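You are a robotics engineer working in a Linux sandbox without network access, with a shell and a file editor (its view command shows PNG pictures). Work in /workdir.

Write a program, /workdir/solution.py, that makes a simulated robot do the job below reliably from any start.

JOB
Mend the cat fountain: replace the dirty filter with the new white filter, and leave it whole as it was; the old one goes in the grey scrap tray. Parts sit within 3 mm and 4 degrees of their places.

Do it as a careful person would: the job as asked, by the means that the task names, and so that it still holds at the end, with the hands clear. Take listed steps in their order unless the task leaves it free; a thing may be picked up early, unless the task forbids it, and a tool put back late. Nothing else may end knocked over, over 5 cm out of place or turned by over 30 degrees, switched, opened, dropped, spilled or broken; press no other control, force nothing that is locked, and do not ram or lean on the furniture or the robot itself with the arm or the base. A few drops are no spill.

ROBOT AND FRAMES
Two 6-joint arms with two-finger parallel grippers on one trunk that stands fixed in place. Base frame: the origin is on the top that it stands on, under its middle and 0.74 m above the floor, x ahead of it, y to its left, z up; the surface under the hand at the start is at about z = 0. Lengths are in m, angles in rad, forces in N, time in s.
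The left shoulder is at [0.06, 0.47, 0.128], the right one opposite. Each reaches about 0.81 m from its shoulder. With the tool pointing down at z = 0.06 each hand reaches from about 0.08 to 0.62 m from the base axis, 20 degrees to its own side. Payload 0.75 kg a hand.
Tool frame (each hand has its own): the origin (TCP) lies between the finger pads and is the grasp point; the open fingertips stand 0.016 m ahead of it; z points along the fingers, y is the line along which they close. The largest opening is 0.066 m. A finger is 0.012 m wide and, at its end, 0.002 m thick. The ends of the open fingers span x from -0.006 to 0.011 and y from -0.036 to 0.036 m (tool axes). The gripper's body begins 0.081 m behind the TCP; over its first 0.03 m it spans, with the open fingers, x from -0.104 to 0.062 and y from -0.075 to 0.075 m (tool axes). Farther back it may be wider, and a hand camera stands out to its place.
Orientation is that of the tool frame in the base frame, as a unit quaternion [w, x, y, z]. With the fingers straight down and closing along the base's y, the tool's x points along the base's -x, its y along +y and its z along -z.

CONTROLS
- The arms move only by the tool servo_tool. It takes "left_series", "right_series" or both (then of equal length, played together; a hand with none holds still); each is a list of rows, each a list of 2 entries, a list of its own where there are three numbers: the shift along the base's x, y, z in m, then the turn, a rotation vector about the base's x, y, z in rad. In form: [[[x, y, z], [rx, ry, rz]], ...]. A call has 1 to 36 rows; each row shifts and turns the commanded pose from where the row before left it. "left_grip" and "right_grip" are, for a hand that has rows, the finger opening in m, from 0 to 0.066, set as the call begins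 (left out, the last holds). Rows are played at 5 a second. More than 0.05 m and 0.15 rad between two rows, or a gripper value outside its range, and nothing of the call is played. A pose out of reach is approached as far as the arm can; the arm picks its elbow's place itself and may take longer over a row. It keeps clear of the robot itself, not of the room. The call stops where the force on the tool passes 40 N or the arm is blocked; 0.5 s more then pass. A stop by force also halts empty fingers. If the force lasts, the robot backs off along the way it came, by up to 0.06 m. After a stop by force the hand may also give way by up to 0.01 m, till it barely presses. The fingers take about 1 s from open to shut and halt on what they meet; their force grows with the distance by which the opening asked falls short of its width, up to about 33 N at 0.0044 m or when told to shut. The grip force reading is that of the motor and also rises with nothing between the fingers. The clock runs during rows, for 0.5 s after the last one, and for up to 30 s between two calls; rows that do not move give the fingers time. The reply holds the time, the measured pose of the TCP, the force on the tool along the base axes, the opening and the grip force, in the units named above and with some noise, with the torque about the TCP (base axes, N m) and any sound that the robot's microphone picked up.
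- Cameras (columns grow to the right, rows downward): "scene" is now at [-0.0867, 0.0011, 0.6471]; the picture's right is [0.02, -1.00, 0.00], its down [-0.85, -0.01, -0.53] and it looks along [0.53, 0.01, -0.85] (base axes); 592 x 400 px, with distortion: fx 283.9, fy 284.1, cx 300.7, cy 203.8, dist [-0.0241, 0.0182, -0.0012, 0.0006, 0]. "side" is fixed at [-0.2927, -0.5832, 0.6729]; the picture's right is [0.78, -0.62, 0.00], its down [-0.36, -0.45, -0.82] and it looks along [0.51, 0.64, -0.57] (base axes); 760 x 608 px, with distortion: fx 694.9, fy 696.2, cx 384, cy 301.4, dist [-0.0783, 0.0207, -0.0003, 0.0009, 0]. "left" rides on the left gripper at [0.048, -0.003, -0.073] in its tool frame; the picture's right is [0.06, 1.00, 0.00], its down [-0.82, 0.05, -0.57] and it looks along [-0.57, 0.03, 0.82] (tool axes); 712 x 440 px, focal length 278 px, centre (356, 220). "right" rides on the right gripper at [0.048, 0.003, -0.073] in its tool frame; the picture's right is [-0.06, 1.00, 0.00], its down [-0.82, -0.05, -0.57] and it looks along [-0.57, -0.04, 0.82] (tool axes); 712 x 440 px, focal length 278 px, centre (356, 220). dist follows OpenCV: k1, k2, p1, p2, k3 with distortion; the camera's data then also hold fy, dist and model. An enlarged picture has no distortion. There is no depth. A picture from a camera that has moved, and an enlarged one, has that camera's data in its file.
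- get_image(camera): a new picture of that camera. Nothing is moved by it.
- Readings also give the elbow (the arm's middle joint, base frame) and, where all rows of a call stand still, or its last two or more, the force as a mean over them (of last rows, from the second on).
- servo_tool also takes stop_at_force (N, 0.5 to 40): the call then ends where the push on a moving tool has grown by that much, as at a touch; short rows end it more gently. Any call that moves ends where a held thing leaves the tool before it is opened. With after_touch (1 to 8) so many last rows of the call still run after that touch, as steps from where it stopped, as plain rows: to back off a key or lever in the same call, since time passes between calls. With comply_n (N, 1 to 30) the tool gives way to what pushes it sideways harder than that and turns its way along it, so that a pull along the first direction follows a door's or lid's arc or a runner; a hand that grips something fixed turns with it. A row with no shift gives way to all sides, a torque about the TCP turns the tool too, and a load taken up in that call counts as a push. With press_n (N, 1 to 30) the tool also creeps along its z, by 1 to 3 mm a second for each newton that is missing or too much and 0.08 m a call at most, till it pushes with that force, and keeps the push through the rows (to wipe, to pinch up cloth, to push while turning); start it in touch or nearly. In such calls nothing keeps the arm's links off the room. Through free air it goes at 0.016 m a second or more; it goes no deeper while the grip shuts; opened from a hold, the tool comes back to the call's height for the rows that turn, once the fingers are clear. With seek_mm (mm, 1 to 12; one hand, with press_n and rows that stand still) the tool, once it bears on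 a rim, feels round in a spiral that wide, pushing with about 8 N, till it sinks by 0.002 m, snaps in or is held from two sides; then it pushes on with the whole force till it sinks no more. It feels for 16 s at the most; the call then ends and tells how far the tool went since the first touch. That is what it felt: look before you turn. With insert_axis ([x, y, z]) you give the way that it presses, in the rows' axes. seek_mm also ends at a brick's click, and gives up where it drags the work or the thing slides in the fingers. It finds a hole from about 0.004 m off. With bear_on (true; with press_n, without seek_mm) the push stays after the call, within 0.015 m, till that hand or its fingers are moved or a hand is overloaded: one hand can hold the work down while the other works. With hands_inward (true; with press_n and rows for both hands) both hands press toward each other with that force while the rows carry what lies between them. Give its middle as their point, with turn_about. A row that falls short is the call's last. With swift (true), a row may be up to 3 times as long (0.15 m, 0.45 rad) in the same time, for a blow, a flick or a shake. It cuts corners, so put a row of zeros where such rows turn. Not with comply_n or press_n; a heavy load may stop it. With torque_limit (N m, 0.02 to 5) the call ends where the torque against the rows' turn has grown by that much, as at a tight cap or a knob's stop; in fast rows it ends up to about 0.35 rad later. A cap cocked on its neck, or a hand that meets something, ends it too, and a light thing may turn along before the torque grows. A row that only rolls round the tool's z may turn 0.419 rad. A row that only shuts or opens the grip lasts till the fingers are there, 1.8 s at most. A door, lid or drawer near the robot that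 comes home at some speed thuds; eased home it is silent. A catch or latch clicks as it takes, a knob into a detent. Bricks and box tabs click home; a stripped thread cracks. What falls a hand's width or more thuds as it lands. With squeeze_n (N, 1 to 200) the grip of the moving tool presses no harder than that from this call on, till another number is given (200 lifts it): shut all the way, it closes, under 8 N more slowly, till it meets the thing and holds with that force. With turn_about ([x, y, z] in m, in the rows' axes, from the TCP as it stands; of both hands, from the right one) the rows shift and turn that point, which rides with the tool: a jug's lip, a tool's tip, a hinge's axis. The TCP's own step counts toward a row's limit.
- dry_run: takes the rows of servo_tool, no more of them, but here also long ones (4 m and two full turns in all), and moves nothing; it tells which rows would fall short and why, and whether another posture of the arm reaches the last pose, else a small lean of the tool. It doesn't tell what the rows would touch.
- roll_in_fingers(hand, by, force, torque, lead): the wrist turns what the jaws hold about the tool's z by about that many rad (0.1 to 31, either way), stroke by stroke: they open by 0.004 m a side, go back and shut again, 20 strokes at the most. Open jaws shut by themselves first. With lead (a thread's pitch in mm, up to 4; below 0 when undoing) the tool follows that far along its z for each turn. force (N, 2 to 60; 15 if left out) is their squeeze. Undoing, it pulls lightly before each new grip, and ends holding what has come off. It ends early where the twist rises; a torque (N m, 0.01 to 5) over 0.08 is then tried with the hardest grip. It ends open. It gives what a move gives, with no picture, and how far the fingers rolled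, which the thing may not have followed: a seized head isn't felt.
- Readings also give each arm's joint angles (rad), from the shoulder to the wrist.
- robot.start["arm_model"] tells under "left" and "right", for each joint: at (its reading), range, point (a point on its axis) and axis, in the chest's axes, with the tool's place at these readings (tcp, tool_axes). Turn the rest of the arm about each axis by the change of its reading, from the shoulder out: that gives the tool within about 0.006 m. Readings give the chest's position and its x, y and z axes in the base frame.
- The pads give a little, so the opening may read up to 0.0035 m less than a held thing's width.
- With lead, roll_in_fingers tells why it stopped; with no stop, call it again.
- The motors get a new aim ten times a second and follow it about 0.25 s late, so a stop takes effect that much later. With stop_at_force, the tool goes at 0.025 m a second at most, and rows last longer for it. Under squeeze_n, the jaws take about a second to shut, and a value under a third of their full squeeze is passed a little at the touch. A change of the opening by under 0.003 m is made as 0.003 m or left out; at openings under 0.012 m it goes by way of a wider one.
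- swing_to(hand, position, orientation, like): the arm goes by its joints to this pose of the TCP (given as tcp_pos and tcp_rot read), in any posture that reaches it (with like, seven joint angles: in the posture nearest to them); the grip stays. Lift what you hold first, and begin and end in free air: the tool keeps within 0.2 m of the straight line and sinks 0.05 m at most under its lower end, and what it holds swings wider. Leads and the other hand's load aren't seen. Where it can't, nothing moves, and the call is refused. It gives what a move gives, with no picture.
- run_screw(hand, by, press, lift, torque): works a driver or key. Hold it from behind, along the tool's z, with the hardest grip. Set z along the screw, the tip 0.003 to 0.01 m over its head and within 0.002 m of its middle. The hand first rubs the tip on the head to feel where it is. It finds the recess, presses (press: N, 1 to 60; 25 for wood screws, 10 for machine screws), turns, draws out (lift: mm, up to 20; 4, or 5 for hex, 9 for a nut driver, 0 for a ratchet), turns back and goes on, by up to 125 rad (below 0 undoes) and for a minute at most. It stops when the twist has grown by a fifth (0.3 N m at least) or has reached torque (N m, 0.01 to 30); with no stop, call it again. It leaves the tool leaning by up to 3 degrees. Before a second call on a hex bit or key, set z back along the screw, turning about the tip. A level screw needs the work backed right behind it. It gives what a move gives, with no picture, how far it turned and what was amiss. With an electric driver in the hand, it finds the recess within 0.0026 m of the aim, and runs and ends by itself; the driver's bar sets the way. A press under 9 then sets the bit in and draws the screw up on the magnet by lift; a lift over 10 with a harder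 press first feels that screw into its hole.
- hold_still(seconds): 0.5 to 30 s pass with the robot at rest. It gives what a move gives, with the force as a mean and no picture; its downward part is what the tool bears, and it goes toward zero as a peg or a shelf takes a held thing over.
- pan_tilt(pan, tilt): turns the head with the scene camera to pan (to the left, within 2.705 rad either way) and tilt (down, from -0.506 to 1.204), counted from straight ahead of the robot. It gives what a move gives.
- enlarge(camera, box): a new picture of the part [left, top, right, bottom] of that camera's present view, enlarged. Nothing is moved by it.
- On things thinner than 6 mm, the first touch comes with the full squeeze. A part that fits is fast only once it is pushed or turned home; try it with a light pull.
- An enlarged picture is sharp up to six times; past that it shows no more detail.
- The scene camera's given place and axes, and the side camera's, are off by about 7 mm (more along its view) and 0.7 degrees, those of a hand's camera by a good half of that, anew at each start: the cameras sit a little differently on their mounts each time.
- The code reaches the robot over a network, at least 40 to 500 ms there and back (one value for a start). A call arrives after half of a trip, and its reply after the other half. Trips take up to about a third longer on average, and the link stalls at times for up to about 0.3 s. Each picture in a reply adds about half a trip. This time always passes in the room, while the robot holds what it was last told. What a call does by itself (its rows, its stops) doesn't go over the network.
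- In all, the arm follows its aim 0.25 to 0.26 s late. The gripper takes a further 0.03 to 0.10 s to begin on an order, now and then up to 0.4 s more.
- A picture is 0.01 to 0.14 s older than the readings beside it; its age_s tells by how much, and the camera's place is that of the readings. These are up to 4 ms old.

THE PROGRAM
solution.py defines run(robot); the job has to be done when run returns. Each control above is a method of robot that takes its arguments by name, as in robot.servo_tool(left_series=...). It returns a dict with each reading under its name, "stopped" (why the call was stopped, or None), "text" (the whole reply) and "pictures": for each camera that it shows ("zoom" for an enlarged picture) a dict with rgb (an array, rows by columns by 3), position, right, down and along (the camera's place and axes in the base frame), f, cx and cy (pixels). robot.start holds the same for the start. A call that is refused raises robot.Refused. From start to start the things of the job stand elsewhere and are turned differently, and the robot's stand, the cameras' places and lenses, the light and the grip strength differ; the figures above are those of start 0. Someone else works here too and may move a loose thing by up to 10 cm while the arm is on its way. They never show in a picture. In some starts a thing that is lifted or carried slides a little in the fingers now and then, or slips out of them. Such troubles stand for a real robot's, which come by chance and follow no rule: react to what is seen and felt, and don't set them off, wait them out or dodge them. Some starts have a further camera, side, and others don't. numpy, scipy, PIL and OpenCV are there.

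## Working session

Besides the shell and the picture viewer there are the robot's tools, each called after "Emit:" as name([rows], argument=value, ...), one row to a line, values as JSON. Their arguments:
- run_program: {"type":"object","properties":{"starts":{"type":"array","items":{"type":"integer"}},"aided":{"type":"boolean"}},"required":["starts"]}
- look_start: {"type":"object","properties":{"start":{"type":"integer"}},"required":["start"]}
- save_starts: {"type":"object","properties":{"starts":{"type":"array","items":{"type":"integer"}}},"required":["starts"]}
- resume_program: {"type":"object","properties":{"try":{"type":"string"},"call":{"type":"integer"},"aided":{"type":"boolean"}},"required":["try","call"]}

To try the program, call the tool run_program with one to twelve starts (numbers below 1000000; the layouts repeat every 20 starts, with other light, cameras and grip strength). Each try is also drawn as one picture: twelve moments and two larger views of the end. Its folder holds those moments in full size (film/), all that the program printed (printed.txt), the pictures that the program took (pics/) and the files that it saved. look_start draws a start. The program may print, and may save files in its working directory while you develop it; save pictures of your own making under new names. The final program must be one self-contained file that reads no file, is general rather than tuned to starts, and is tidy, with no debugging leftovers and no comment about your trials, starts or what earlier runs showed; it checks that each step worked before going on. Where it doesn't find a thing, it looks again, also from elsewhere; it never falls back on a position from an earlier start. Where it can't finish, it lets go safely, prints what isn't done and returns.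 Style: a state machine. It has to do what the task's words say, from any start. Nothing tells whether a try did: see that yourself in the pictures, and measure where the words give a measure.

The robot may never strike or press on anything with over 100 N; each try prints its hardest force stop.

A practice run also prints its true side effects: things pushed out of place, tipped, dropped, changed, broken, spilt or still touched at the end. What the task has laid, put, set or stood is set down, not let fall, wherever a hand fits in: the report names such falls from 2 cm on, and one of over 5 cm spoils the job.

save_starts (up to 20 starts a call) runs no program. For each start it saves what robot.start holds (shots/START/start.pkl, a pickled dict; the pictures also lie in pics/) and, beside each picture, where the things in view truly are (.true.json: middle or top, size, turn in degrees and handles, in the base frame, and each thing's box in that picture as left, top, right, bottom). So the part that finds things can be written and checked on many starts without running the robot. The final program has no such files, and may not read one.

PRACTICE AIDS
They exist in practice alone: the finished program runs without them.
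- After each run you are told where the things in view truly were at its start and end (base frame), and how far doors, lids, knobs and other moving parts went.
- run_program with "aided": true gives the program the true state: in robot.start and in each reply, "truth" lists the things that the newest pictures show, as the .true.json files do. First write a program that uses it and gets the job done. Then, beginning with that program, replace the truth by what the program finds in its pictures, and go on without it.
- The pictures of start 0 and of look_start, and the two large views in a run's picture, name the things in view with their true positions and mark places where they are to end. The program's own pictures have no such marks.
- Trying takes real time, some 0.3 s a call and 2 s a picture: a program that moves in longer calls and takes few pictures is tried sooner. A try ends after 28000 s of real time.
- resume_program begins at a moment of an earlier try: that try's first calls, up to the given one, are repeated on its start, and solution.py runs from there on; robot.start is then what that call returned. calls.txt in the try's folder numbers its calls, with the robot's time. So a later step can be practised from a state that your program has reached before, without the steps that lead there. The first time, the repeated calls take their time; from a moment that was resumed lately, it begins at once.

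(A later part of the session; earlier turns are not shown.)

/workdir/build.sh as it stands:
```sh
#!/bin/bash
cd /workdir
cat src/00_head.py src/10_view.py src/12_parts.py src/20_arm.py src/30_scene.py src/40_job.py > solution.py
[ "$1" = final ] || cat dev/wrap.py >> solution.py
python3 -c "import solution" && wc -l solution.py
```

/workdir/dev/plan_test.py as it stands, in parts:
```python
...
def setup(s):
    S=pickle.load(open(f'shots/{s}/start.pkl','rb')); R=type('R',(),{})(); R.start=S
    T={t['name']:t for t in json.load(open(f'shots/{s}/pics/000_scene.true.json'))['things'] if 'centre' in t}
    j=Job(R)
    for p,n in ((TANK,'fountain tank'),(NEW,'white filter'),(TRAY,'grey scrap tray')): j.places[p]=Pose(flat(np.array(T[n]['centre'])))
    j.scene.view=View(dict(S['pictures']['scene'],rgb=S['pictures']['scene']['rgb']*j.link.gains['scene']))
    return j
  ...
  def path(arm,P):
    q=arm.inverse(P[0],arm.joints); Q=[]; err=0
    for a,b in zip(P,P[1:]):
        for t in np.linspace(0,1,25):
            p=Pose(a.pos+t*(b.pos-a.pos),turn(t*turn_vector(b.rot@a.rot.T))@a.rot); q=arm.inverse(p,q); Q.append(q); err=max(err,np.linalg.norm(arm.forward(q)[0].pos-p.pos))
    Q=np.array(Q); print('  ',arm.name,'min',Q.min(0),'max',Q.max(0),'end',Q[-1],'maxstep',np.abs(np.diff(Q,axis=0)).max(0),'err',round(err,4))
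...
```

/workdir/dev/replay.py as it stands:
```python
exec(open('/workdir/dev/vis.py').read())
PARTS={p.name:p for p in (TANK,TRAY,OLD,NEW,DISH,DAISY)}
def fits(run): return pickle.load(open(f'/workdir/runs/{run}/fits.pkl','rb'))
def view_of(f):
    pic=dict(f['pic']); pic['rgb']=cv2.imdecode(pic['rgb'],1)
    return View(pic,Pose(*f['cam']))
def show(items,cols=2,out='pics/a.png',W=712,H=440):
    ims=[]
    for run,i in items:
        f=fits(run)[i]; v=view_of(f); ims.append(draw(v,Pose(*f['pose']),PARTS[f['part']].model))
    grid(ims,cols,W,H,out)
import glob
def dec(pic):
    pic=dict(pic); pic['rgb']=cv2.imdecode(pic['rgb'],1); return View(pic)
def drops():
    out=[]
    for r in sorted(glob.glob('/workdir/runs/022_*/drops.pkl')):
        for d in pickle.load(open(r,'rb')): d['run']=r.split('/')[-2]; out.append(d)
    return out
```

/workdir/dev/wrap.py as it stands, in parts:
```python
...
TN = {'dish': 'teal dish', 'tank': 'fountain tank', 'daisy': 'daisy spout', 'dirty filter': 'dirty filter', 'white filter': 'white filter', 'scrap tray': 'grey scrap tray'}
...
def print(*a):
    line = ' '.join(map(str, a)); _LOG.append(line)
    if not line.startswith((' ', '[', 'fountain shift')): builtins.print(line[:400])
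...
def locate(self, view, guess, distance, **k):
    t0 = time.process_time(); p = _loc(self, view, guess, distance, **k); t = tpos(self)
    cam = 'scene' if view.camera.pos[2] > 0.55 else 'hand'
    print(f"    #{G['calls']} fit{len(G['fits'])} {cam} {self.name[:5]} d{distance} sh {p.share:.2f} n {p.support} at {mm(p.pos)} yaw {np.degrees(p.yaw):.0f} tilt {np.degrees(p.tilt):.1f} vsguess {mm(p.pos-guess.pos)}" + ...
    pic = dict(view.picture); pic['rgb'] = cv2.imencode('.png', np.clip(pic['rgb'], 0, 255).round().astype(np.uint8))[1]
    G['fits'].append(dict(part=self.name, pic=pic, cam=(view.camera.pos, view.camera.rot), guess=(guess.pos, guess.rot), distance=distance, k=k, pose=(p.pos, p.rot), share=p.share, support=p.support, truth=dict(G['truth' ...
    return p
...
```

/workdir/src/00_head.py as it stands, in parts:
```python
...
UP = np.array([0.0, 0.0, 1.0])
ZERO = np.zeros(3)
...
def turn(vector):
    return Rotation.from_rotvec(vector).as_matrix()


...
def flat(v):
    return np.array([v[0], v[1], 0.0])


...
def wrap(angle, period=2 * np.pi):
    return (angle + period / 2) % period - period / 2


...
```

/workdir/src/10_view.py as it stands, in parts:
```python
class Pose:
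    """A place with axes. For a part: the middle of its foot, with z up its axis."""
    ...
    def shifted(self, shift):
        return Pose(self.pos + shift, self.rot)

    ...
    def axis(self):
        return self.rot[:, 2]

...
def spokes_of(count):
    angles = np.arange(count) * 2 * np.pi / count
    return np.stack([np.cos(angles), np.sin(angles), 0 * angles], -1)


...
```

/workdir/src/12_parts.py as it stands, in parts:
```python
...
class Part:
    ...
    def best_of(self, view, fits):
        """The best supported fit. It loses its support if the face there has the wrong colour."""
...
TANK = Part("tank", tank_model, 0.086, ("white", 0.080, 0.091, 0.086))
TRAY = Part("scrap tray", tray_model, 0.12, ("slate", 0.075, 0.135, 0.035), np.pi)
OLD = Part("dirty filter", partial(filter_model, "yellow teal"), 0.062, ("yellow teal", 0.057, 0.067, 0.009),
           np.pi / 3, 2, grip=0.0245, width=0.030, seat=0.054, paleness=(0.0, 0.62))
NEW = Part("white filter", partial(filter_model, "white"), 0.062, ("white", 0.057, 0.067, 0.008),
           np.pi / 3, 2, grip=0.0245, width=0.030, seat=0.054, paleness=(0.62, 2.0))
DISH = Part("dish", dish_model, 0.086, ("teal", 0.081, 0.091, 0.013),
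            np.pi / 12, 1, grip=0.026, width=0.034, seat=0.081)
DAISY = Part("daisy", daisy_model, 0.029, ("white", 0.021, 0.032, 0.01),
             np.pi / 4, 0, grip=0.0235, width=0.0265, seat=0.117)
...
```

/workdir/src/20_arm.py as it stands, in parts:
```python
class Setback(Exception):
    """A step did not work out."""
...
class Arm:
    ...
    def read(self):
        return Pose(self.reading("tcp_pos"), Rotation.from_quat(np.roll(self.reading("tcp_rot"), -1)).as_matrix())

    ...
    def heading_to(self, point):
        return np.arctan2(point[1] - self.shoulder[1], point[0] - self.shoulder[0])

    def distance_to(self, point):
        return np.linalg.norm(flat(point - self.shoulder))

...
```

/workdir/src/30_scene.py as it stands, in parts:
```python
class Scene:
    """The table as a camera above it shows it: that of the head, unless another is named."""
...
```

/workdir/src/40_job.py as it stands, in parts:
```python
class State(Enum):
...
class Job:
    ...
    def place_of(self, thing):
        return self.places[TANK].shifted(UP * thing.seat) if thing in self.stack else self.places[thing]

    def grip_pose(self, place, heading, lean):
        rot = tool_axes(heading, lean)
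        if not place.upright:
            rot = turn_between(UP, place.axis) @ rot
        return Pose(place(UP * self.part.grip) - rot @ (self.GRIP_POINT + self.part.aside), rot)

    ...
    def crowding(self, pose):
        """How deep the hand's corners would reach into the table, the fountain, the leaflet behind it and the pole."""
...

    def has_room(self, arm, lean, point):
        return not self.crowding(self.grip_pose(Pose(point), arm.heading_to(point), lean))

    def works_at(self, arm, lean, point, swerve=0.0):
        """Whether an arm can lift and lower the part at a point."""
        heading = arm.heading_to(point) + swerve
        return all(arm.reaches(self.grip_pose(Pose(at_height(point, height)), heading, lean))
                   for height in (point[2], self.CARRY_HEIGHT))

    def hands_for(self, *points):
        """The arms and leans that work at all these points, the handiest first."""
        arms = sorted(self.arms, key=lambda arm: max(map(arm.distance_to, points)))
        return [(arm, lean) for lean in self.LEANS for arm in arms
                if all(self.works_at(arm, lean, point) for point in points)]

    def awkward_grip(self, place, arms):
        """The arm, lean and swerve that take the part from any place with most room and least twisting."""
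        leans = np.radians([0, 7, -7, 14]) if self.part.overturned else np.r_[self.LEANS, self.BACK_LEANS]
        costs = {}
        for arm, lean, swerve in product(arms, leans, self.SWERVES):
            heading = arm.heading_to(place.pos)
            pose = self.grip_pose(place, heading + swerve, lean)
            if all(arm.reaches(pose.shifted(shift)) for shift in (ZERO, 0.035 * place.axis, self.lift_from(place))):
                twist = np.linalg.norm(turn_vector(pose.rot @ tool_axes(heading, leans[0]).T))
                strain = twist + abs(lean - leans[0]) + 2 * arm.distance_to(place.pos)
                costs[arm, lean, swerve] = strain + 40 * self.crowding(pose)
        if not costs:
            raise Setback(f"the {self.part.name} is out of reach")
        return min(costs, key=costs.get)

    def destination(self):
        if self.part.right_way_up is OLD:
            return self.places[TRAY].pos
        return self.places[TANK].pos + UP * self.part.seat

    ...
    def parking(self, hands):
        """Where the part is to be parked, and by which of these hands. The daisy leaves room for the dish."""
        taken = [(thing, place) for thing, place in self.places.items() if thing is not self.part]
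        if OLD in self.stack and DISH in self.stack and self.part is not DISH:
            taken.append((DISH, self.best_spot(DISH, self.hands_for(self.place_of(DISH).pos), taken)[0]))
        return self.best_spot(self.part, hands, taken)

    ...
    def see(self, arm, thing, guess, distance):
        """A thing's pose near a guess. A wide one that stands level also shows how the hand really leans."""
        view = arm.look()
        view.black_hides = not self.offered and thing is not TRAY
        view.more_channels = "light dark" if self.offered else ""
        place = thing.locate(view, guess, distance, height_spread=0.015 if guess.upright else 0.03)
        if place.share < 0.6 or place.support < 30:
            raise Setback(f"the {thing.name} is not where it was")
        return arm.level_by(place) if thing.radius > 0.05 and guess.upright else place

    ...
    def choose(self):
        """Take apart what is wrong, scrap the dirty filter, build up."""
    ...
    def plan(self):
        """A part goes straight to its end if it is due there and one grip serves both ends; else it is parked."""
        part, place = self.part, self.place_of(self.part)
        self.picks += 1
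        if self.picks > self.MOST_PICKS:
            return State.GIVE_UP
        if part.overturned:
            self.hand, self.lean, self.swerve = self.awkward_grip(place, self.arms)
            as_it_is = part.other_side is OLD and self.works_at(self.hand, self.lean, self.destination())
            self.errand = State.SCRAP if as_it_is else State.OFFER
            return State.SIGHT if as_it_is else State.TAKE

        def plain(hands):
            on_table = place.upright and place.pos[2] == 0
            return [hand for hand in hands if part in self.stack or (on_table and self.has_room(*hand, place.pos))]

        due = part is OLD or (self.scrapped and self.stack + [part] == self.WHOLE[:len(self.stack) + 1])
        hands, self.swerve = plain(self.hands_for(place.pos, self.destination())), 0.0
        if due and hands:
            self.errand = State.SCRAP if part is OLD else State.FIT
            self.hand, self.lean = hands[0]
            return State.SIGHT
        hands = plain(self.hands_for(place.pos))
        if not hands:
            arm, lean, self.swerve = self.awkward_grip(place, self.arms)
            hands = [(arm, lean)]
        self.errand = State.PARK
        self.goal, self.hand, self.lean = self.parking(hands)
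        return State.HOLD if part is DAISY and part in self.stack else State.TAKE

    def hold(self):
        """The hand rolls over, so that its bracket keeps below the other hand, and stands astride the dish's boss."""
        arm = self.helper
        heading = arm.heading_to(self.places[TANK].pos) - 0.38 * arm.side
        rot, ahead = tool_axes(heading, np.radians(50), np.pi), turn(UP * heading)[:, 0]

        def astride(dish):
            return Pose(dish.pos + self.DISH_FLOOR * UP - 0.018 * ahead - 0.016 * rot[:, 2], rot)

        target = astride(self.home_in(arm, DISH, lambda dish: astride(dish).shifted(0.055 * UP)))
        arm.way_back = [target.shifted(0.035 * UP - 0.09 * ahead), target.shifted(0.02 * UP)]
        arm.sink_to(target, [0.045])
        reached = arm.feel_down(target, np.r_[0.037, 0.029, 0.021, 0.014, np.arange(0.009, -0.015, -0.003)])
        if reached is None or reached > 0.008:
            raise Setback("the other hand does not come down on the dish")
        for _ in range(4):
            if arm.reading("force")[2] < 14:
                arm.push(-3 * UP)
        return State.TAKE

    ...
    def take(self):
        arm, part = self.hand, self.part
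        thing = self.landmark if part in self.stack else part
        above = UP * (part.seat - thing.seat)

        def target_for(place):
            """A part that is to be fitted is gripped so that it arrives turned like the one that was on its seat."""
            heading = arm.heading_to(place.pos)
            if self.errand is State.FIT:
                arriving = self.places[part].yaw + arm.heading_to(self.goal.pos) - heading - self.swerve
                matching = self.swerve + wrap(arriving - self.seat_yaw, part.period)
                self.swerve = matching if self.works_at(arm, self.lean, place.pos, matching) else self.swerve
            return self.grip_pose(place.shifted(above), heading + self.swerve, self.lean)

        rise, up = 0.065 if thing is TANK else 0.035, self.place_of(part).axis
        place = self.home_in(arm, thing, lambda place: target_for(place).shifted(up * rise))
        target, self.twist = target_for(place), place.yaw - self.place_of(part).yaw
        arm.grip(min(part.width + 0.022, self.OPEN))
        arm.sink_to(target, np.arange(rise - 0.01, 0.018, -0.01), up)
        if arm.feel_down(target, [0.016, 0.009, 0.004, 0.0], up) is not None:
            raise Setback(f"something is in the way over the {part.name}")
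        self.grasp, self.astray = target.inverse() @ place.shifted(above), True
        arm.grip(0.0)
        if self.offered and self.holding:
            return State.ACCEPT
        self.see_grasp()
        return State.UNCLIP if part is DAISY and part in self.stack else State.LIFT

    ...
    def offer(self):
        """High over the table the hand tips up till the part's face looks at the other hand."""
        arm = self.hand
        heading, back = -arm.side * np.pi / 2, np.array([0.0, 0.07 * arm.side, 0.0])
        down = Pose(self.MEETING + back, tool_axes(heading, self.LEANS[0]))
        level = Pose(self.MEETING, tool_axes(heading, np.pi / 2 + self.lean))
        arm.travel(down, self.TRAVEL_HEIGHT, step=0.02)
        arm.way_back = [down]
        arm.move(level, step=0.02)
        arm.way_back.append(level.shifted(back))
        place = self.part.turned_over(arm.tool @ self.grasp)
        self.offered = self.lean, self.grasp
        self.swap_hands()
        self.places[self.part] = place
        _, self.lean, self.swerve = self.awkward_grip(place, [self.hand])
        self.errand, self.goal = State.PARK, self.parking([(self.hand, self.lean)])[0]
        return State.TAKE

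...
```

View /workdir/pics/a.png

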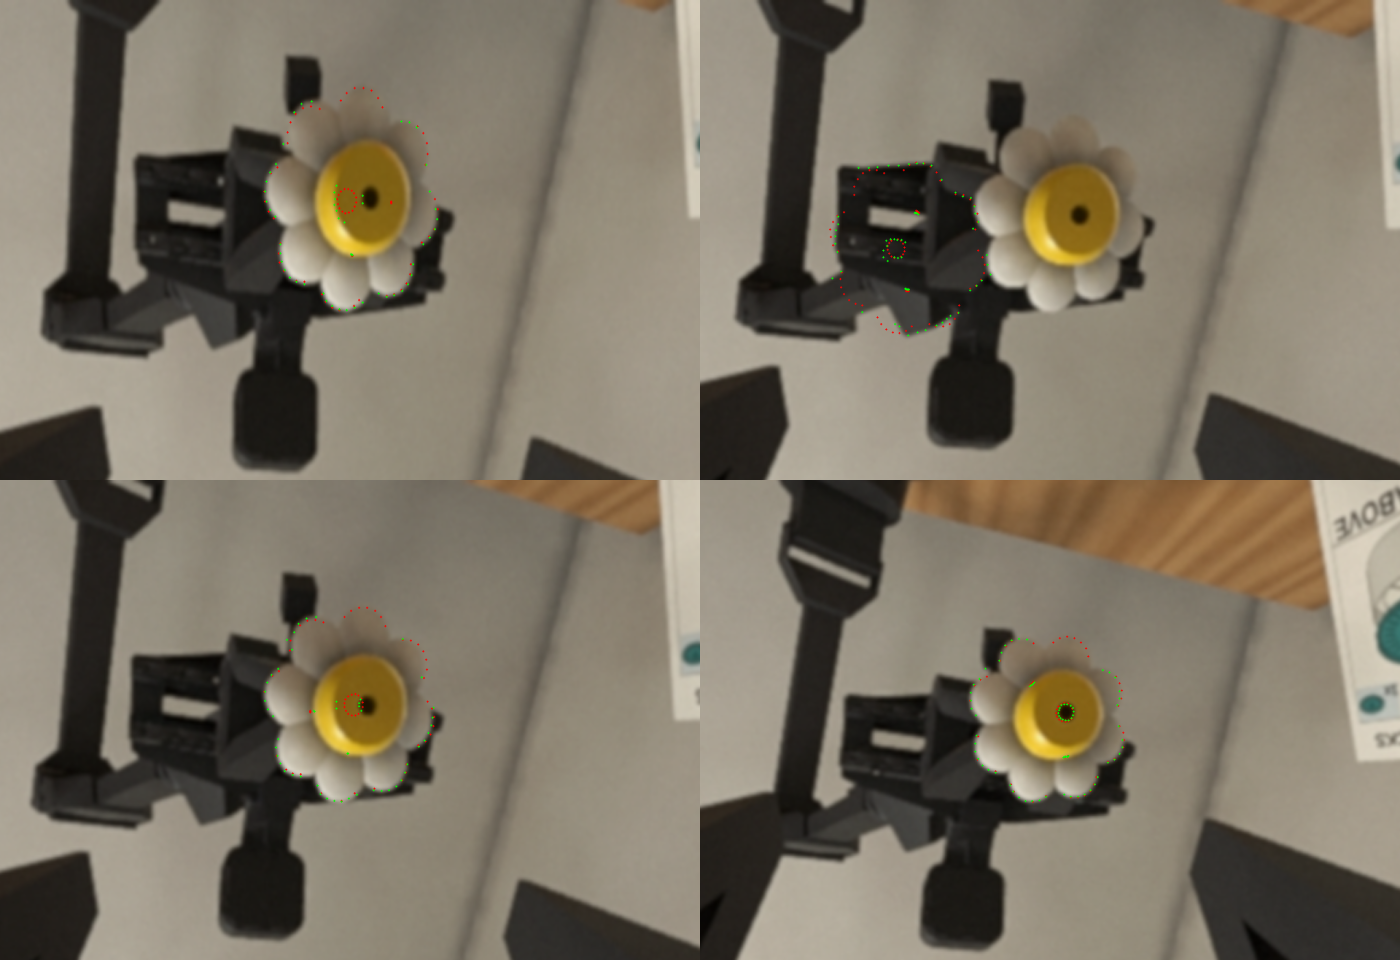

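```bash
cd /workdir; cat dev/offered.py | head -30; cat > /tmp/o.py <<'EOF'
exec(open('/workdir/dev/replay.py').read())
import re
for r in sorted(glob.glob('/workdir/runs/02[5-9]_*')+glob.glob('/workdir/runs/03*')):
    run=r.split('/')[-1]
    try: F=fits(run)
    except Exception: continue
    for i,f in enumerate(F):
        g=Pose(*f['guess'])
        if f.get('aslant') or f['cam'][0][2]>0.55 or g.upright or f['distance'] not in (0.07,0.015): continue
        if f['part']=='tank' or f['part']=='scrap tray': continue
        part=PARTS[f['part']]; v=view_of(f); off=g.pos[2]>0.25
        t=f['truth'].get(TN[f['part']])
        if not off and t['tilt']>90: part=part.other_side
        if off: v.black_hides=False; v.more_channels='light dark'
        t0=time.time()
        res=[part.locate(v,Pose(g.pos,g.rot@turn(a)),f['distance'],height_spread=0.03) for a in np.r_[[ZERO],0.15*spokes_of(6)]]
        loose=part.locate(v,g,f['distance'],tilt_spread=0.2,height_spread=0.03)
        b=max(res,key=lambda p:p.support*p.share)
        print(run,i,f['part'][:5],'off' if off else 'lean',f['distance'],'was %.2f'%f['share'],'loose %.2f'%loose.share,' '.join('%.2f'%p.share for p in res),'| best vs guess %.0f deg'%np.degrees(np.arccos(b.axis@g.axis)),'tilt %.0f true %d'%(np.degrees(b.tilt),t['tilt']),'err',((b(UP*0.014)-t['centre'])*1e3).round(),'%.1fs'%(time.time()-t0))
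EOF
timeout 550 python3 /tmp/o.py | cut -c1-200 | head -70
```

```text
exec(open('/workdir/dev/replay.py').read())
np.set_printoptions(precision=0)
ims=[]
for run in ('029_start16','029_start13','029_start128','029_start30','024_start18','024_start5'):
    n=0
    for i,f in enumerate(fits(run)):
        g=Pose(*f['guess'])
        if f.get('aslant') or f['distance'] not in (0.07,0.015) or abs(g.axis[2])>0.3 or n>=6: continue
        n+=1; v=view_of(f); v.black_hides=False; part=PARTS[f['part']]; o=f"{run} {i} {f['distance']} was {f['share']:.2f}"
        for more,hs in (('light dark',0.015),('light dark',0.03),('dark',0.03)):
            v.more_channels=more; p=part.locate(v,g,f['distance'],height_spread=hs); o+=f" | {p.share:.2f} {p.support} {(p.pos-g.pos)*1e3}"
            if hs==0.03 and more!='dark' and n<=2: ims.append(draw(v,p,part.model))
        print(o)
grid(ims,3,474,293)
025_start11 35 dirty lean 0.07 was 0.97 loose 0.97 0.97 0.97 0.97 0.97 0.96 0.97 0.96 | best vs guess 1 deg tilt 61 true 60 err [10. -2. -2.] 0.6s
025_start11 36 dirty lean 0.015 was 0.91 loose 0.91 0.91 0.93 0.93 0.92 0.92 0.91 0.91 | best vs guess 0 deg tilt 61 true 60 err [ 8. -3. -2.] 6.0s
025_start13 61 dirty lean 0.07 was 0.90 loose 0.90 0.91 0.92 0.90 0.90 0.90 0.91 0.91 | best vs guess 0 deg tilt 17 true 17 err [ 2. -1. -3.] 6.5s
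025_start13 62 dirty lean 0.015 was 0.95 loose 0.95 0.95 0.95 0.95 0.95 0.96 0.96 0.95 | best vs guess 0 deg tilt 17 true 17 err [ 2. -1. -3.] 0.5s
025_start16 45 dirty lean 0.07 was 0.92 loose 0.92 0.92 0.94 0.93 0.92 0.92 0.93 0.93 | best vs guess 1 deg tilt 19 true 20 err [-10.   7.  -4.] 5.8s
025_start16 46 dirty lean 0.015 was 0.99 loose 0.99 0.99 0.99 0.99 0.99 0.99 0.99 0.99 | best vs guess 0 deg tilt 19 true 20 err [-9.  7. -4.] 0.3s
025_start16 88 white lean 0.07 was 0.36 loose 0.39 0.41 0.50 0.46 0.38 0.33 0.38 0.39 | best vs guess 12 deg tilt 2 true 73 err [-72. -62.  77.] 5.4s
025_start16 103 white lean 0.07 was 0.28 loose 0.24 0.27 0.27 0.30 0.33 0.23 0.25 0.26 | best vs guess 16 deg tilt 30 true 73 err [-86. -38.  49.] 5.5s
025_start4 35 dirty lean 0.07 was 0.86 loose 0.86 0.86 0.85 0.87 0.86 0.87 0.85 0.85 | best vs guess 4 deg tilt 33 true 34 err [-10.   2. -11.] 5.9s
025_start4 36 dirty lean 0.015 was 0.97 loose 0.97 0.97 0.98 0.96 0.96 0.96 0.98 0.97 | best vs guess 1 deg tilt 34 true 34 err [-7.  3. -8.] 0.3s
029_start128 73 white off 0.07 was 0.39 loose 0.89 0.89 0.69 0.86 0.89 0.89 0.75 0.69 | best vs guess 10 deg tilt 82 true 86 err [-11.   3. -21.] 6.8s
029_start128 82 white off 0.07 was 0.29 loose 0.88 0.89 0.88 0.87 0.89 0.74 0.71 0.70 | best vs guess 9 deg tilt 82 true 86 err [-11.   3. -20.] 6.7s
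029_start128 130 white lean 0.07 was 0.59 loose 0.58 0.58 0.60 0.60 0.58 0.60 0.58 0.58 | best vs guess 8 deg tilt 1 true 0 err [-271. -648.  128.] 5.5s
029_start13 36 dirty lean 0.07 was 0.89 loose 0.89 0.89 0.89 0.88 0.88 0.89 0.87 0.89 | best vs guess 0 deg tilt 19 true 161 err [ 1. -2. -2.] 5.3s
029_start13 37 dirty lean 0.015 was 0.88 loose 0.88 0.88 0.89 0.89 0.88 0.90 0.90 0.88 | best vs guess 0 deg tilt 18 true 161 err [ 1. -2. -3.] 5.2s
029_start13 40 dirty off 0.07 was 0.79 loose 0.97 0.97 0.97 0.97 0.97 0.97 0.97 0.97 | best vs guess 3 deg tilt 93 true 94 err [ -3.  -2. -10.] 0.9s
029_start13 41 dirty off 0.015 was 0.45 loose 0.89 0.89 0.89 0.89 0.88 0.69 0.70 0.89 | best vs guess 0 deg tilt 93 true 95 err [-3. -4. -7.] 7.3s
029_start13 50 dirty off 0.07 was 0.77 loose 0.96 0.96 0.96 0.97 0.96 0.96 0.95 0.97 | best vs guess 2 deg tilt 92 true 93 err [ -3.  -2. -11.] 1.0s
029_start13 51 dirty off 0.015 was 0.48 loose 0.87 0.87 0.89 0.89 0.69 0.70 0.87 0.88 | best vs guess 0 deg tilt 92 true 94 err [-4. -3. -7.] 6.8s
029_start13 60 dirty off 0.07 was 0.74 loose 0.97 0.97 0.85 0.97 0.97 0.98 0.99 0.98 | best vs guess 2 deg tilt 91 true 92 err [ -6.  -4. -10.] 2.0s
029_start13 61 dirty off 0.015 was 0.47 loose 0.91 0.91 0.90 0.91 0.91 0.91 0.91 0.90 | best vs guess 1 deg tilt 91 true 92 err [-7. -5. -8.] 7.1s
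029_start13 76 dirty off 0.07 was 0.75 loose 0.96 0.96 0.96 0.96 0.94 0.95 0.96 0.96 | best vs guess 2 deg tilt 93 true 95 err [ -4.  -2. -11.] 0.9s
029_start13 77 dirty off 0.015 was 0.47 loose 0.89 0.89 0.89 0.89 0.71 0.70 0.89 0.89 | best vs guess 0 deg tilt 93 true 95 err [-5. -4. -8.] 6.7s
029_start13 86 dirty off 0.07 was 0.75 loose 1.00 1.00 0.73 0.99 0.99 0.99 0.99 1.00 | best vs guess 2 deg tilt 92 true 93 err [ -7.  -3. -11.] 1.9s
029_start13 87 dirty off 0.015 was 0.45 loose 0.91 0.91 0.91 0.91 0.91 0.91 0.91 0.91 | best vs guess 0 deg tilt 92 true 93 err [-7. -4. -8.] 6.7s
029_start13 96 dirty off 0.07 was 0.75 loose 0.97 0.97 0.97 0.97 0.97 0.97 0.96 0.97 | best vs guess 2 deg tilt 92 true 94 err [ -4.  -2. -11.] 0.9s
029_start13 97 dirty off 0.015 was 0.48 loose 0.88 0.88 0.89 0.88 0.69 0.70 0.88 0.88 | best vs guess 0 deg tilt 92 true 94 err [-5. -4. -8.] 6.9s
029_start13 106 dirty off 0.07 was 0.72 loose 0.98 0.98 0.97 0.98 0.98 0.98 0.98 0.98 | best vs guess 2 deg tilt 91 true 93 err [ -6.  -4. -11.] 1.4s
029_start13 107 dirty off 0.015 was 0.42 loose 0.91 0.91 0.91 0.91 0.91 0.91 0.91 0.91 | best vs guess 1 deg tilt 91 true 93 err [-7. -5. -8.] 7.2s
029_start16 33 dirty lean 0.07 was 0.89 loose 0.89 0.89 0.89 0.89 0.89 0.89 0.89 0.89 | best vs guess 2 deg tilt 52 true 53 err [-2.  4. -3.] 5.9s
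029_start16 34 dirty lean 0.015 was 0.93 loose 0.94 0.94 0.94 0.94 0.94 0.94 0.94 0.94 | best vs guess 0 deg tilt 52 true 53 err [-2.  4. -3.] 0.2s
029_start16 72 white off 0.07 was 0.23 loose 0.79 0.79 0.79 0.80 0.80 0.79 0.80 0.79 | best vs guess 2 deg tilt 90 true 92 err [ 0.  3. -9.] 6.8s
029_start16 81 white off 0.07 was 0.29 loose 0.83 0.83 0.83 0.83 0.83 0.83 0.83 0.83 | best vs guess 2 deg tilt 89 true 91 err [  1.   2. -10.] 7.9s
029_start16 90 white off 0.07 was 0.30 loose 0.85 0.81 0.80 0.80 0.80 0.81 0.81 0.82 | best vs guess 2 deg tilt 89 true 91 err [  0.   1. -10.] 7.5s
029_start16 99 white off 0.07 was 0.54 loose 0.84 0.84 0.85 0.84 0.85 0.85 0.85 0.84 | best vs guess 2 deg tilt 89 true 92 err [  0.   2. -10.] 6.7s
029_start16 108 white off 0.07 was 0.21 loose 0.84 0.84 0.84 0.84 0.84 0.84 0.84 0.85 | best vs guess 2 deg tilt 89 true 91 err [  0.   2. -10.] 6.8s
029_start16 117 white off 0.07 was 0.50 loose 0.81 0.81 0.81 0.81 0.81 0.81 0.81 0.81 | best vs guess 2 deg tilt 90 true 92 err [ 0.  3. -8.] 7.8s
029_start16 126 white off 0.07 was 0.51 loose 0.80 0.80 0.80 0.81 0.81 0.80 0.80 0.80 | best vs guess 2 deg tilt 90 true 92 err [ 1.  2. -8.] 6.9s
029_start30 36 dirty lean 0.07 was 0.77 loose 0.79 0.78 0.77 0.77 0.77 0.78 0.78 0.78 | best vs guess 1 deg tilt 23 true 158 err [-2. -8. -1.] 5.5s
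029_start30 37 dirty lean 0.015 was 0.83 loose 0.82 0.81 0.82 0.80 0.83 0.83 0.83 0.82 | best vs guess 0 deg tilt 23 true 158 err [-2. -6. -0.] 5.2s
029_start30 40 dirty off 0.07 was 0.79 loose 0.94 0.95 0.93 0.70 0.67 0.69 0.96 0.94 | best vs guess 11 deg tilt 94 true 93 err [15.  2. 14.] 3.1s
029_start30 41 dirty off 0.015 was 0.62 loose 0.87 0.89 0.87 0.88 0.88 0.64 0.71 0.70 | best vs guess 2 deg tilt 95 true 93 err [16.  2. 11.] 7.2s
030_start128 73 white off 0.07 was 0.86 loose 0.86 0.86 0.86 0.86 0.86 0.86 0.77 0.74 | best vs guess 10 deg tilt 82 true 86 err [ -8.   3. -20.] 6.6s
030_start128 74 white off 0.015 was 0.83 loose 0.83 0.83 0.67 0.59 0.83 0.83 0.59 0.58 | best vs guess 1 deg tilt 83 true 87 err [ -6.   6. -11.] 6.8s
030_start128 75 white off 0.015 was 0.85 loose 0.85 0.85 0.71 0.85 0.85 0.64 0.74 0.65 | best vs guess 0 deg tilt 83 true 87 err [ -6.   7. -11.] 7.4s
030_start13 74 dirty lean 0.07 was 0.00 loose 0.00 0.00 0.00 0.26 0.25 0.00 0.00 0.00 | best vs guess 10 deg tilt 55 true 90 err [181. -73. -80.] 5.4s
030_start13 105 dirty lean 0.07 was 0.53 loose 0.46 0.48 0.42 0.47 0.48 0.33 0.27 0.45 | best vs guess 1 deg tilt 59 true 90 err [ 68. -85. -30.] 6.4s
030_start13 116 dirty lean 0.07 was 0.14 loose 0.17 0.13 0.16 0.14 0.14 0.14 0.11 0.08 | best vs guess 10 deg tilt 23 true 90 err [ 261. -114. -101.] 5.2s
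033_start104 87 daisy off 0.07 was 0.55 loose 0.50 0.51 0.49 0.48 0.83 0.56 0.46 0.57 | best vs guess 11 deg tilt 91 true 90 err [-16.  -0. -11.] 3.9s
033_start104 96 daisy off 0.07 was 0.52 loose 0.49 0.39 0.48 0.45 0.42 0.67 0.46 0.54 | best vs guess 10 deg tilt 94 true 91 err [-16.   1. -11.] 2.9s
033_start104 105 daisy off 0.07 was 0.60 loose 0.49 0.58 0.51 0.57 0.48 0.80 0.82 0.50 | best vs guess 11 deg tilt 92 true 90 err [-15.  -1. -11.] 3.0s
033_start104 114 daisy off 0.07 was 0.85 loose 0.87 0.86 0.55 0.65 0.76 0.54 0.46 0.60 | best vs guess 10 deg tilt 92 true 92 err [-13.   2. -13.] 3.2s
033_start104 115 daisy off 0.015 was 0.93 loose 0.93 0.93 0.93 0.93 0.92 0.90 0.90 0.93 | best vs guess 1 deg tilt 93 true 92 err [ -8.   4. -11.] 2.8s
```

```bash
cd /workdir; cat > dev/moved_test.py <<'EOF'
import sys; sys.argv=[sys.argv[0],'x']+sys.argv[1:]
exec(open('/workdir/dev/plan_test.py').read())
import copy as cp, collections
N=int(sys.argv[2]); LAY=[int(a) for a in sys.argv[3:]] or range(20)
rng=np.random.default_rng(0)
def apply(j):
    if j.part in j.stack: j.stack.remove(j.part)
    j.places.pop(j.part,None)
    if j.errand is State.PARK: j.places[j.part]=j.goal
    elif j.errand is State.SCRAP: j.places[j.part]=j.places[TRAY]
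    else: j.stack.append(j.part); j.clicked=j.part is DAISY
def desc(j): return f"{j.part.name[:5]}>{j.errand.name[0]} {j.hand.name[0]}{np.degrees(j.lean):.0f} sw{np.degrees(j.swerve):.0f}"+(f" {j.goal.pos[:2]}" if j.errand is State.PARK else '')
def free(j,part,p):
    if p[0]<0.0 or np.linalg.norm(p-Scene.POLE)<part.radius+0.035: return False
    for t,q in j.places.items():
        if t is part: continue
        if t is TRAY:
            if np.linalg.norm(np.maximum(np.abs(p-q.pos)[:2]-0.092,0))<part.radius+0.005: return False
        elif np.linalg.norm(flat(p-q.pos))<t.radius+part.radius+0.005: return False
    d=p-j.places[TANK].pos
    if d[0]+part.radius>0.2 and abs(d[1])<0.21+part.radius: return False
    return all(a.distance_to(p)>0.075+part.radius for a in j.arms)
tot=collections.Counter()
for s in LAY:
    j=setup(s); j.yaws={p.seat:0.0 for p in (NEW,DISH,DAISY)}
    while j.choose() is not State.END:
        if j.part not in j.stack:
            part=j.part; base=j.places[part]; n=0
            while n<N:
                a=rng.uniform(0,6.283); p=base.pos+rng.uniform(0.04,0.1)*np.array([np.cos(a),np.sin(a),0])
                if not free(j,part,p): continue
                n+=1; k=cp.copy(j); k.places=dict(j.places); k.stack=list(j.stack); k.places[part]=Pose(p,turn(UP*rng.uniform(0,6.28))); out=[]; res='ok'; crowd=0; picks=0
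                try:
                    while k.choose() is not State.END:
                        if k.plan() is State.GIVE_UP: res='loop'; break
                        if k.part is part:
                            pl=k.place_of(part); picks+=1
                            crowd=max(crowd,k.crowding(k.grip_pose(pl,k.hand.heading_to(pl.pos)+k.swerve,k.lean)))
                        out.append(desc(k)); apply(k)
                except Setback as e: res=str(e)[:22]
                tot[res]+=1; tot[f'picks{picks}']+=1; tot['crowd']+=crowd>0.003
                if res!='ok' or crowd>0.01: print(s,part.name,p[:2].round(3),'tank',j.places[TANK].pos[:2],res,'crowd %.3f'%crowd,' | '.join(out[:3]),flush=True)
        j.plan(); apply(j)
print(dict(tot))
EOF
./build.sh >/dev/null; (timeout 560 python3 dev/moved_test.py 12 0 1 2 3 4 5 6 7 8 9 > /tmp/m0.txt 2>&1 &) ; timeout 560 python3 dev/moved_test.py 12 10 11 12 13 14 15 16 17 18 19 > /tmp/m1.txt 2>&1; sleep 5; cat /tmp/m0.txt /tmp/m1.txt | cut -c1-170 | head -70
```

```text
The fountain is whole with the white filter in it, and the dirty one is in the scrap tray.
The fountain is whole with the white filter in it, and the dirty one is in the scrap tray.
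The fountain is whole with the white filter in it, and the dirty one is in the scrap tray.
The fountain is whole with the white filter in it, and the dirty one is in the scrap tray.
The fountain is whole with the white filter in it, and the dirty one is in the scrap tray.
The fountain is whole with the white filter in it, and the dirty one is in the scrap tray.
The fountain is whole with the white filter in it, and the dirty one is in the scrap tray.
The fountain is whole with the white filter in it, and the dirty one is in the scrap tray.
The fountain is whole with the white filter in it, and the dirty one is in the scrap tray.
The fountain is whole with the white filter in it, and the dirty one is in the scrap tray.
The fountain is whole with the white filter in it, and the dirty one is in the scrap tray.
The fountain is whole with the white filter in it, and the dirty one is in the scrap tray.
The fountain is whole with the white filter in it, and the dirty one is in the scrap tray.
The fountain is whole with the white filter in it, and the dirty one is in the scrap tray.
The fountain is whole with the white filter in it, and the dirty one is in the scrap tray.
The fountain is whole with the white filter in it, and the dirty one is in the scrap tray.
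The fountain is whole with the white filter in it, and the dirty one is in the scrap tray.
The fountain is whole with the white filter in it, and the dirty one is in the scrap tray.
The fountain is whole with the white filter in it, and the dirty one is in the scrap tray.
The fountain is whole with the white filter in it, and the dirty one is in the scrap tray.
The fountain is whole with the white filter in it, and the dirty one is in the scrap tray.
The fountain is whole with the white filter in it, and the dirty one is in the scrap tray.
The fountain is whole with the white filter in it, and the dirty one is in the scrap tray.
The fountain is whole with the white filter in it, and the dirty one is in the scrap tray.
The fountain is whole with the white filter in it, and the dirty one is in the scrap tray.
The fountain is whole with the white filter in it, and the dirty one is in the scrap tray.
The fountain is whole with the white filter in it, and the dirty one is in the scrap tray.
The fountain is whole with the white filter in it, and the dirty one is in the scrap tray.
The fountain is whole with the white filter in it, and the dirty one is in the scrap tray.
The fountain is whole with the white filter in it, and the dirty one is in the scrap tray.
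The fountain is whole with the white filter in it, and the dirty one is in the scrap tray.
The fountain is whole with the white filter in it, and the dirty one is in the scrap tray.
The fountain is whole with the white filter in it, and the dirty one is in the scrap tray.
The fountain is whole with the white filter in it, and the dirty one is in the scrap tray.
The fountain is whole with the white filter in it, and the dirty one is in the scrap tray.
The fountain is whole with the white filter in it, and the dirty one is in the scrap tray.
The fountain is whole with the white filter in it, and the dirty one is in the scrap tray.
The fountain is whole with the white filter in it, and the dirty one is in the scrap tray.
The fountain is whole with the white filter in it, and the dirty one is in the scrap tray.
The fountain is whole with the white filter in it, and the dirty one is in the scrap tray.
The fountain is whole with the white filter in it, and the dirty one is in the scrap tray.
The fountain is whole with the white filter in it, and the dirty one is in the scrap tray.
The fountain is whole with the white filter in it, and the dirty one is in the scrap tray.
The fountain is whole with the white filter in it, and the dirty one is in the scrap tray.
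The fountain is whole with the white filter in it, and the dirty one is in the scrap tray.
The fountain is whole with the white filter in it, and the dirty one is in the scrap tray.
The fountain is whole with the white filter in it, and the dirty one is in the scrap tray.
The fountain is whole with the white filter in it, and the dirty one is in the scrap tray.
The fountain is whole with the white filter in it, and the dirty one is in the scrap tray.
The fountain is whole with the white filter in it, and the dirty one is in the scrap tray.
The fountain is whole with the white filter in it, and the dirty one is in the scrap tray.
The fountain is whole with the white filter in it, and the dirty one is in the scrap tray.
The fountain is whole with the white filter in it, and the dirty one is in the scrap tray.
The fountain is whole with the white filter in it, and the dirty one is in the scrap tray.
The fountain is whole with the white filter in it, and the dirty one is in the scrap tray.
The fountain is whole with the white filter in it, and the dirty one is in the scrap tray.
The fountain is whole with the white filter in it, and the dirty one is in the scrap tray.
The fountain is whole with the white filter in it, and the dirty one is in the scrap tray.
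The fountain is whole with the white filter in it, and the dirty one is in the scrap tray.
The fountain is whole with the white filter in it, and the dirty one is in the scrap tray.
The fountain is whole with the white filter in it, and the dirty one is in the scrap tray.
The fountain is whole with the white filter in it, and the dirty one is in the scrap tray.
The fountain is whole with the white filter in it, and the dirty one is in the scrap tray.
The fountain is whole with the white filter in it, and the dirty one is in the scrap tray.
The fountain is whole with the white filter in it, and the dirty one is in the scrap tray.
The fountain is whole with the white filter in it, and the dirty one is in the scrap tray.
The fountain is whole with the white filter in it, and the dirty one is in the scrap tray.
The fountain is whole with the white filter in it, and the dirty one is in the scrap tray.
The fountain is whole with the white filter in it, and the dirty one is in the scrap tray.
The fountain is whole with the white filter in it, and the dirty one is in the scrap tray.
```

```bash
cd /workdir; sed -i 's/^import copy as cp, collections/import copy as cp, collections, builtins\ndef print(*a,**k):\n    if not str(a[0]).startswith(("The fountain","Not done")): builtins.print(*a,**k)/' dev/moved_test.py; sleep 20; cat /tmp/m0.txt /tmp/m1.txt | grep -v "^The fountain" | cut -c1-170 | head -70
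```

```text
6 daisy [ 0.11 -0.01] tank [0.26 0.09] ok crowd 0.037 daisy>P l-14 sw75 [0.07 0.18] | daisy>F l15 sw0
8 white filter [0.13 0.05] tank [ 0.22 -0.11] there is no free spot  crowd 0.000 
{'ok': 371, 'picks1': 339, 'crowd': np.int64(1), 'picks2': 32, 'there is no free spot ': 1, 'picks0': 1}
12 white filter [0.14 0.35] tank [0.22 0.15] there is no free spot  crowd 0.000 
16 daisy [ 0.12 -0.06] tank [0.19 0.07] there is no free spot  crowd 0.000 
16 daisy [ 0.12 -0.04] tank [0.19 0.07] there is no free spot  crowd 0.000 
19 white filter [0.12 0.05] tank [ 0.25 -0.08] there is no free spot  crowd 0.000 
{'ok': 368, 'picks1': 350, 'crowd': 0, 'picks2': 18, 'there is no free spot ': 4, 'picks0': 4}
```

```bash
cd /workdir; cp -r src dev/src_033; python3 - <<'EOF'
def sub(p,a,b):
    s=open(p).read(); assert s.count(a)==1,(p,a); open(p,'w').write(s.replace(a,b))
J='src/40_job.py'
sub(J,'''    def has_room(self, arm, lean, point):
        return not self.crowding(self.grip_pose(Pose(point), arm.heading_to(point), lean))
''','''    def has_room(self, arm, lean, point, swerve=0.0):
        return not self.crowding(self.grip_pose(Pose(point), arm.heading_to(point) + swerve, lean))
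''')
sub(J,'''    def awkward_grip(self, place, arms):
        """The arm, lean and swerve that take the part from any place with most room and least twisting."""
''','''    def matching_swerve(self, place):
        """The swerve of a grip by which the part arrives on its seat turned like the one that was there."""
        arm, period = self.hand, self.part.period
        arriving = place.yaw + arm.heading_to(self.destination()) - arm.heading_to(place.pos)
        swerves = sorted(wrap(arriving - self.seat_yaw, period) + period * np.array([-1, 0, 1]), key=abs)
        return next((swerve for swerve in swerves[:2] if self.works_at(arm, self.lean, place.pos, swerve)
                     and self.has_room(arm, self.lean, place.pos, swerve)), 0.0)

    def awkward_grips(self, place, arms):
        """The arms and leans, each with a swerve, that take the part from any place: most room and least twist first."""
''')
sub(J,'''        return min(costs, key=costs.get)
''','''        swerves = {}
        for arm, lean, swerve in sorted(costs, key=costs.get):
            swerves.setdefault((arm, lean), swerve)
        return list(swerves.items())
''')
sub(J,'''            self.hand, self.lean, self.swerve = self.awkward_grip(place, self.arms)
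''','''            (self.hand, self.lean), self.swerve = self.awkward_grips(place, self.arms)[0]
''')
sub(J,'''        _, self.lean, self.swerve = self.awkward_grip(place, [self.hand])
''','''        (_, self.lean), self.swerve = self.awkward_grips(place, [self.hand])[0]
''')
s=open(J).read()
a=s.index("        hands, self.swerve = plain(self.hands_for(place.pos, self.destination())), 0.0")
b=s.index("    def hold(self):")
s=s[:a]+'''        hands = plain(self.hands_for(place.pos, self.destination()))
        if due and hands:
            self.hand, self.lean = hands[0]
            self.errand, self.swerve = (State.SCRAP, 0.0) if part is OLD else (State.FIT, self.matching_swerve(place))
            return State.SIGHT
        choices = [(plain(self.hands_for(place.pos)), 0.0)]
        choices += [([hand], swerve) for hand, swerve in self.awkward_grips(place, self.arms)]
        for hands, self.swerve in choices:
            with suppress(Setback):
                self.errand, (self.goal, self.hand, self.lean) = State.PARK, self.parking(hands)
                return State.HOLD if part is DAISY and part in self.stack else State.TAKE
        raise Setback(f"there is no free spot for the {part.name}")

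'''+s[b:]
a=s.index("        def target_for(place):")
b=s.index("        rise, up = 0.065")
s=s[:a]+'''        def target_for(place):
            return self.grip_pose(place.shifted(above), heading, self.lean)

'''+s[b:]
open(J,'w').write(s)
sub(J,'''        above = UP * (part.seat - thing.seat)

''','''        known, above = self.place_of(part), UP * (part.seat - thing.seat)
        heading = arm.heading_to(known.pos) + self.swerve

''')
sub(J,"        rise, up = 0.065 if thing is TANK else 0.035, self.place_of(part).axis\n","        rise, up = 0.065 if thing is TANK else 0.035, known.axis\n")
sub(J,'''        target, self.twist = target_for(place), place.yaw - self.place_of(part).yaw
''','''        if not self.astray and np.linalg.norm(flat(place.pos - known.pos)) > 0.04:
            raise Setback(f"the {part.name} has been moved")
        target, self.twist = target_for(place), place.yaw - known.yaw
''')
sub(J,'''        place = thing.locate(view, guess, distance, height_spread=0.015 if guess.upright else 0.03)
''','''        leans = np.r_[[ZERO], 0.15 * spokes_of(6)] if self.offered else [ZERO]
        guesses = (guess @ Pose(ZERO, turn(lean)) for lean in leans)
        spread = 0.015 if guess.upright else 0.03
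        place = thing.best_of(view, [thing.locate(view, start, distance, height_spread=spread) for start in guesses])
''')
EOF
./build.sh; sed -n '/def plan/,/def hold/p;/def take/,/def unclip/p' src/40_job.py
cat > /tmp/d.py <<'EOF'
import glob,re,pickle,sys
sys.path.insert(0,'/workdir')
import numpy as np
D=[]
for r in sorted(glob.glob('/workdir/runs/026_*')+glob.glob('/workdir/runs/03[13]_*')):
    L=open(r+'/log.txt').read().split('\n'); sc={}; st=None
    for l in L:
        m=re.match(r'\[\d+s #\d+\] (\w+)',l)
        if m: st=m[1]
        m=re.match(r'\s+#\d+ fit\d+ (scene|hand) (\w+) d([\d.]+) sh ([\d.]+).* err \((\S+) (\S+) (\S+)\)',l)
        if not m or float(m[4])<0.6: continue
        e=np.array([float(m[5]),float(m[6])])
        if m[1]=='scene' and st=='SURVEY': sc[m[2]]=e
        elif m[1]=='hand' and st=='TAKE' and m[3]=='0.015' and m[2] in sc: D.append((np.linalg.norm(e-sc[m[2]]),r.split('/')[-1],m[2]))
D.sort(); print(len(D),np.percentile([d[0] for d in D],[50,90,99]),D[-8:])
EOF
python3 /tmp/d.py
```

```text
1545 solution.py
    def plan(self):
        """A part goes straight to its end if it is due there and one grip serves both ends; else it is parked."""
        part, place = self.part, self.place_of(self.part)
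        self.picks += 1
        if self.picks > self.MOST_PICKS:
            return State.GIVE_UP
        if part.overturned:
            (self.hand, self.lean), self.swerve = self.awkward_grips(place, self.arms)[0]
            as_it_is = part.other_side is OLD and self.works_at(self.hand, self.lean, self.destination())
            self.errand = State.SCRAP if as_it_is else State.OFFER
            return State.SIGHT if as_it_is else State.TAKE

        def plain(hands):
            on_table = place.upright and place.pos[2] == 0
            return [hand for hand in hands if part in self.stack or (on_table and self.has_room(*hand, place.pos))]

        due = part is OLD or (self.scrapped and self.stack + [part] == self.WHOLE[:len(self.stack) + 1])
        hands = plain(self.hands_for(place.pos, self.destination()))
        if due and hands:
            self.hand, self.lean = hands[0]
            self.errand, self.swerve = (State.SCRAP, 0.0) if part is OLD else (State.FIT, self.matching_swerve(place))
            return State.SIGHT
        choices = [(plain(self.hands_for(place.pos)), 0.0)]
        choices += [([hand], swerve) for hand, swerve in self.awkward_grips(place, self.arms)]
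        for hands, self.swerve in choices:
            with suppress(Setback):
                self.errand, (self.goal, self.hand, self.lean) = State.PARK, self.parking(hands)
                return State.HOLD if part is DAISY and part in self.stack else State.TAKE
        raise Setback(f"there is no free spot for the {part.name}")

    def hold(self):
    def take(self):
        arm, part = self.hand, self.part
        thing = self.landmark if part in self.stack else part
        known, above = self.place_of(part), UP * (part.seat - thing.seat)
        heading = arm.heading_to(known.pos) + self.swerve

        def target_for(place):
            return self.grip_pose(place.shifted(above), heading, self.lean)

        rise, up = 0.065 if thing is TANK else 0.035, known.axis
        place = self.home_in(arm, thing, lambda place: target_for(place).shifted(up * rise))
        if not self.astray and np.linalg.norm(flat(place.pos - known.pos)) > 0.04:
            raise Setback(f"the {part.name} has been moved")
        target, self.twist = target_for(place), place.yaw - known.yaw
        arm.grip(min(part.width + 0.022, self.OPEN))
        arm.sink_to(target, np.arange(rise - 0.01, 0.018, -0.01), up)
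        if arm.feel_down(target, [0.016, 0.009, 0.004, 0.0], up) is not None:
            raise Setback(f"something is in the way over the {part.name}")
        self.grasp, self.astray = target.inverse() @ place.shifted(above), True
        arm.grip(0.0)
        if self.offered and self.holding:
            return State.ACCEPT
        self.see_grasp()
        return State.UNCLIP if part is DAISY and part in self.stack else State.LIFT

    def unclip(self):
236 [10.53441258 17.17236148 22.33272046] [(np.float64(20.61892334725555), '031_start38', 'dish'), (np.float64(21.023796041628636), '026_start26', 'daisy'), (np.float64(21.119185590358356), '026_start26', 'tank'), (np.float64(21.335885264033454), '031_start38', 'dish'), (np.float64(21.788299612406654), '033_start104', 'daisy'), (np.float64(22.625870149013053), '026_start31', 'dish'), (np.float64(25.690854403853525), '033_start205', 'daisy'), (np.float64(26.159892966141893), '026_start31', 'daisy')]
```

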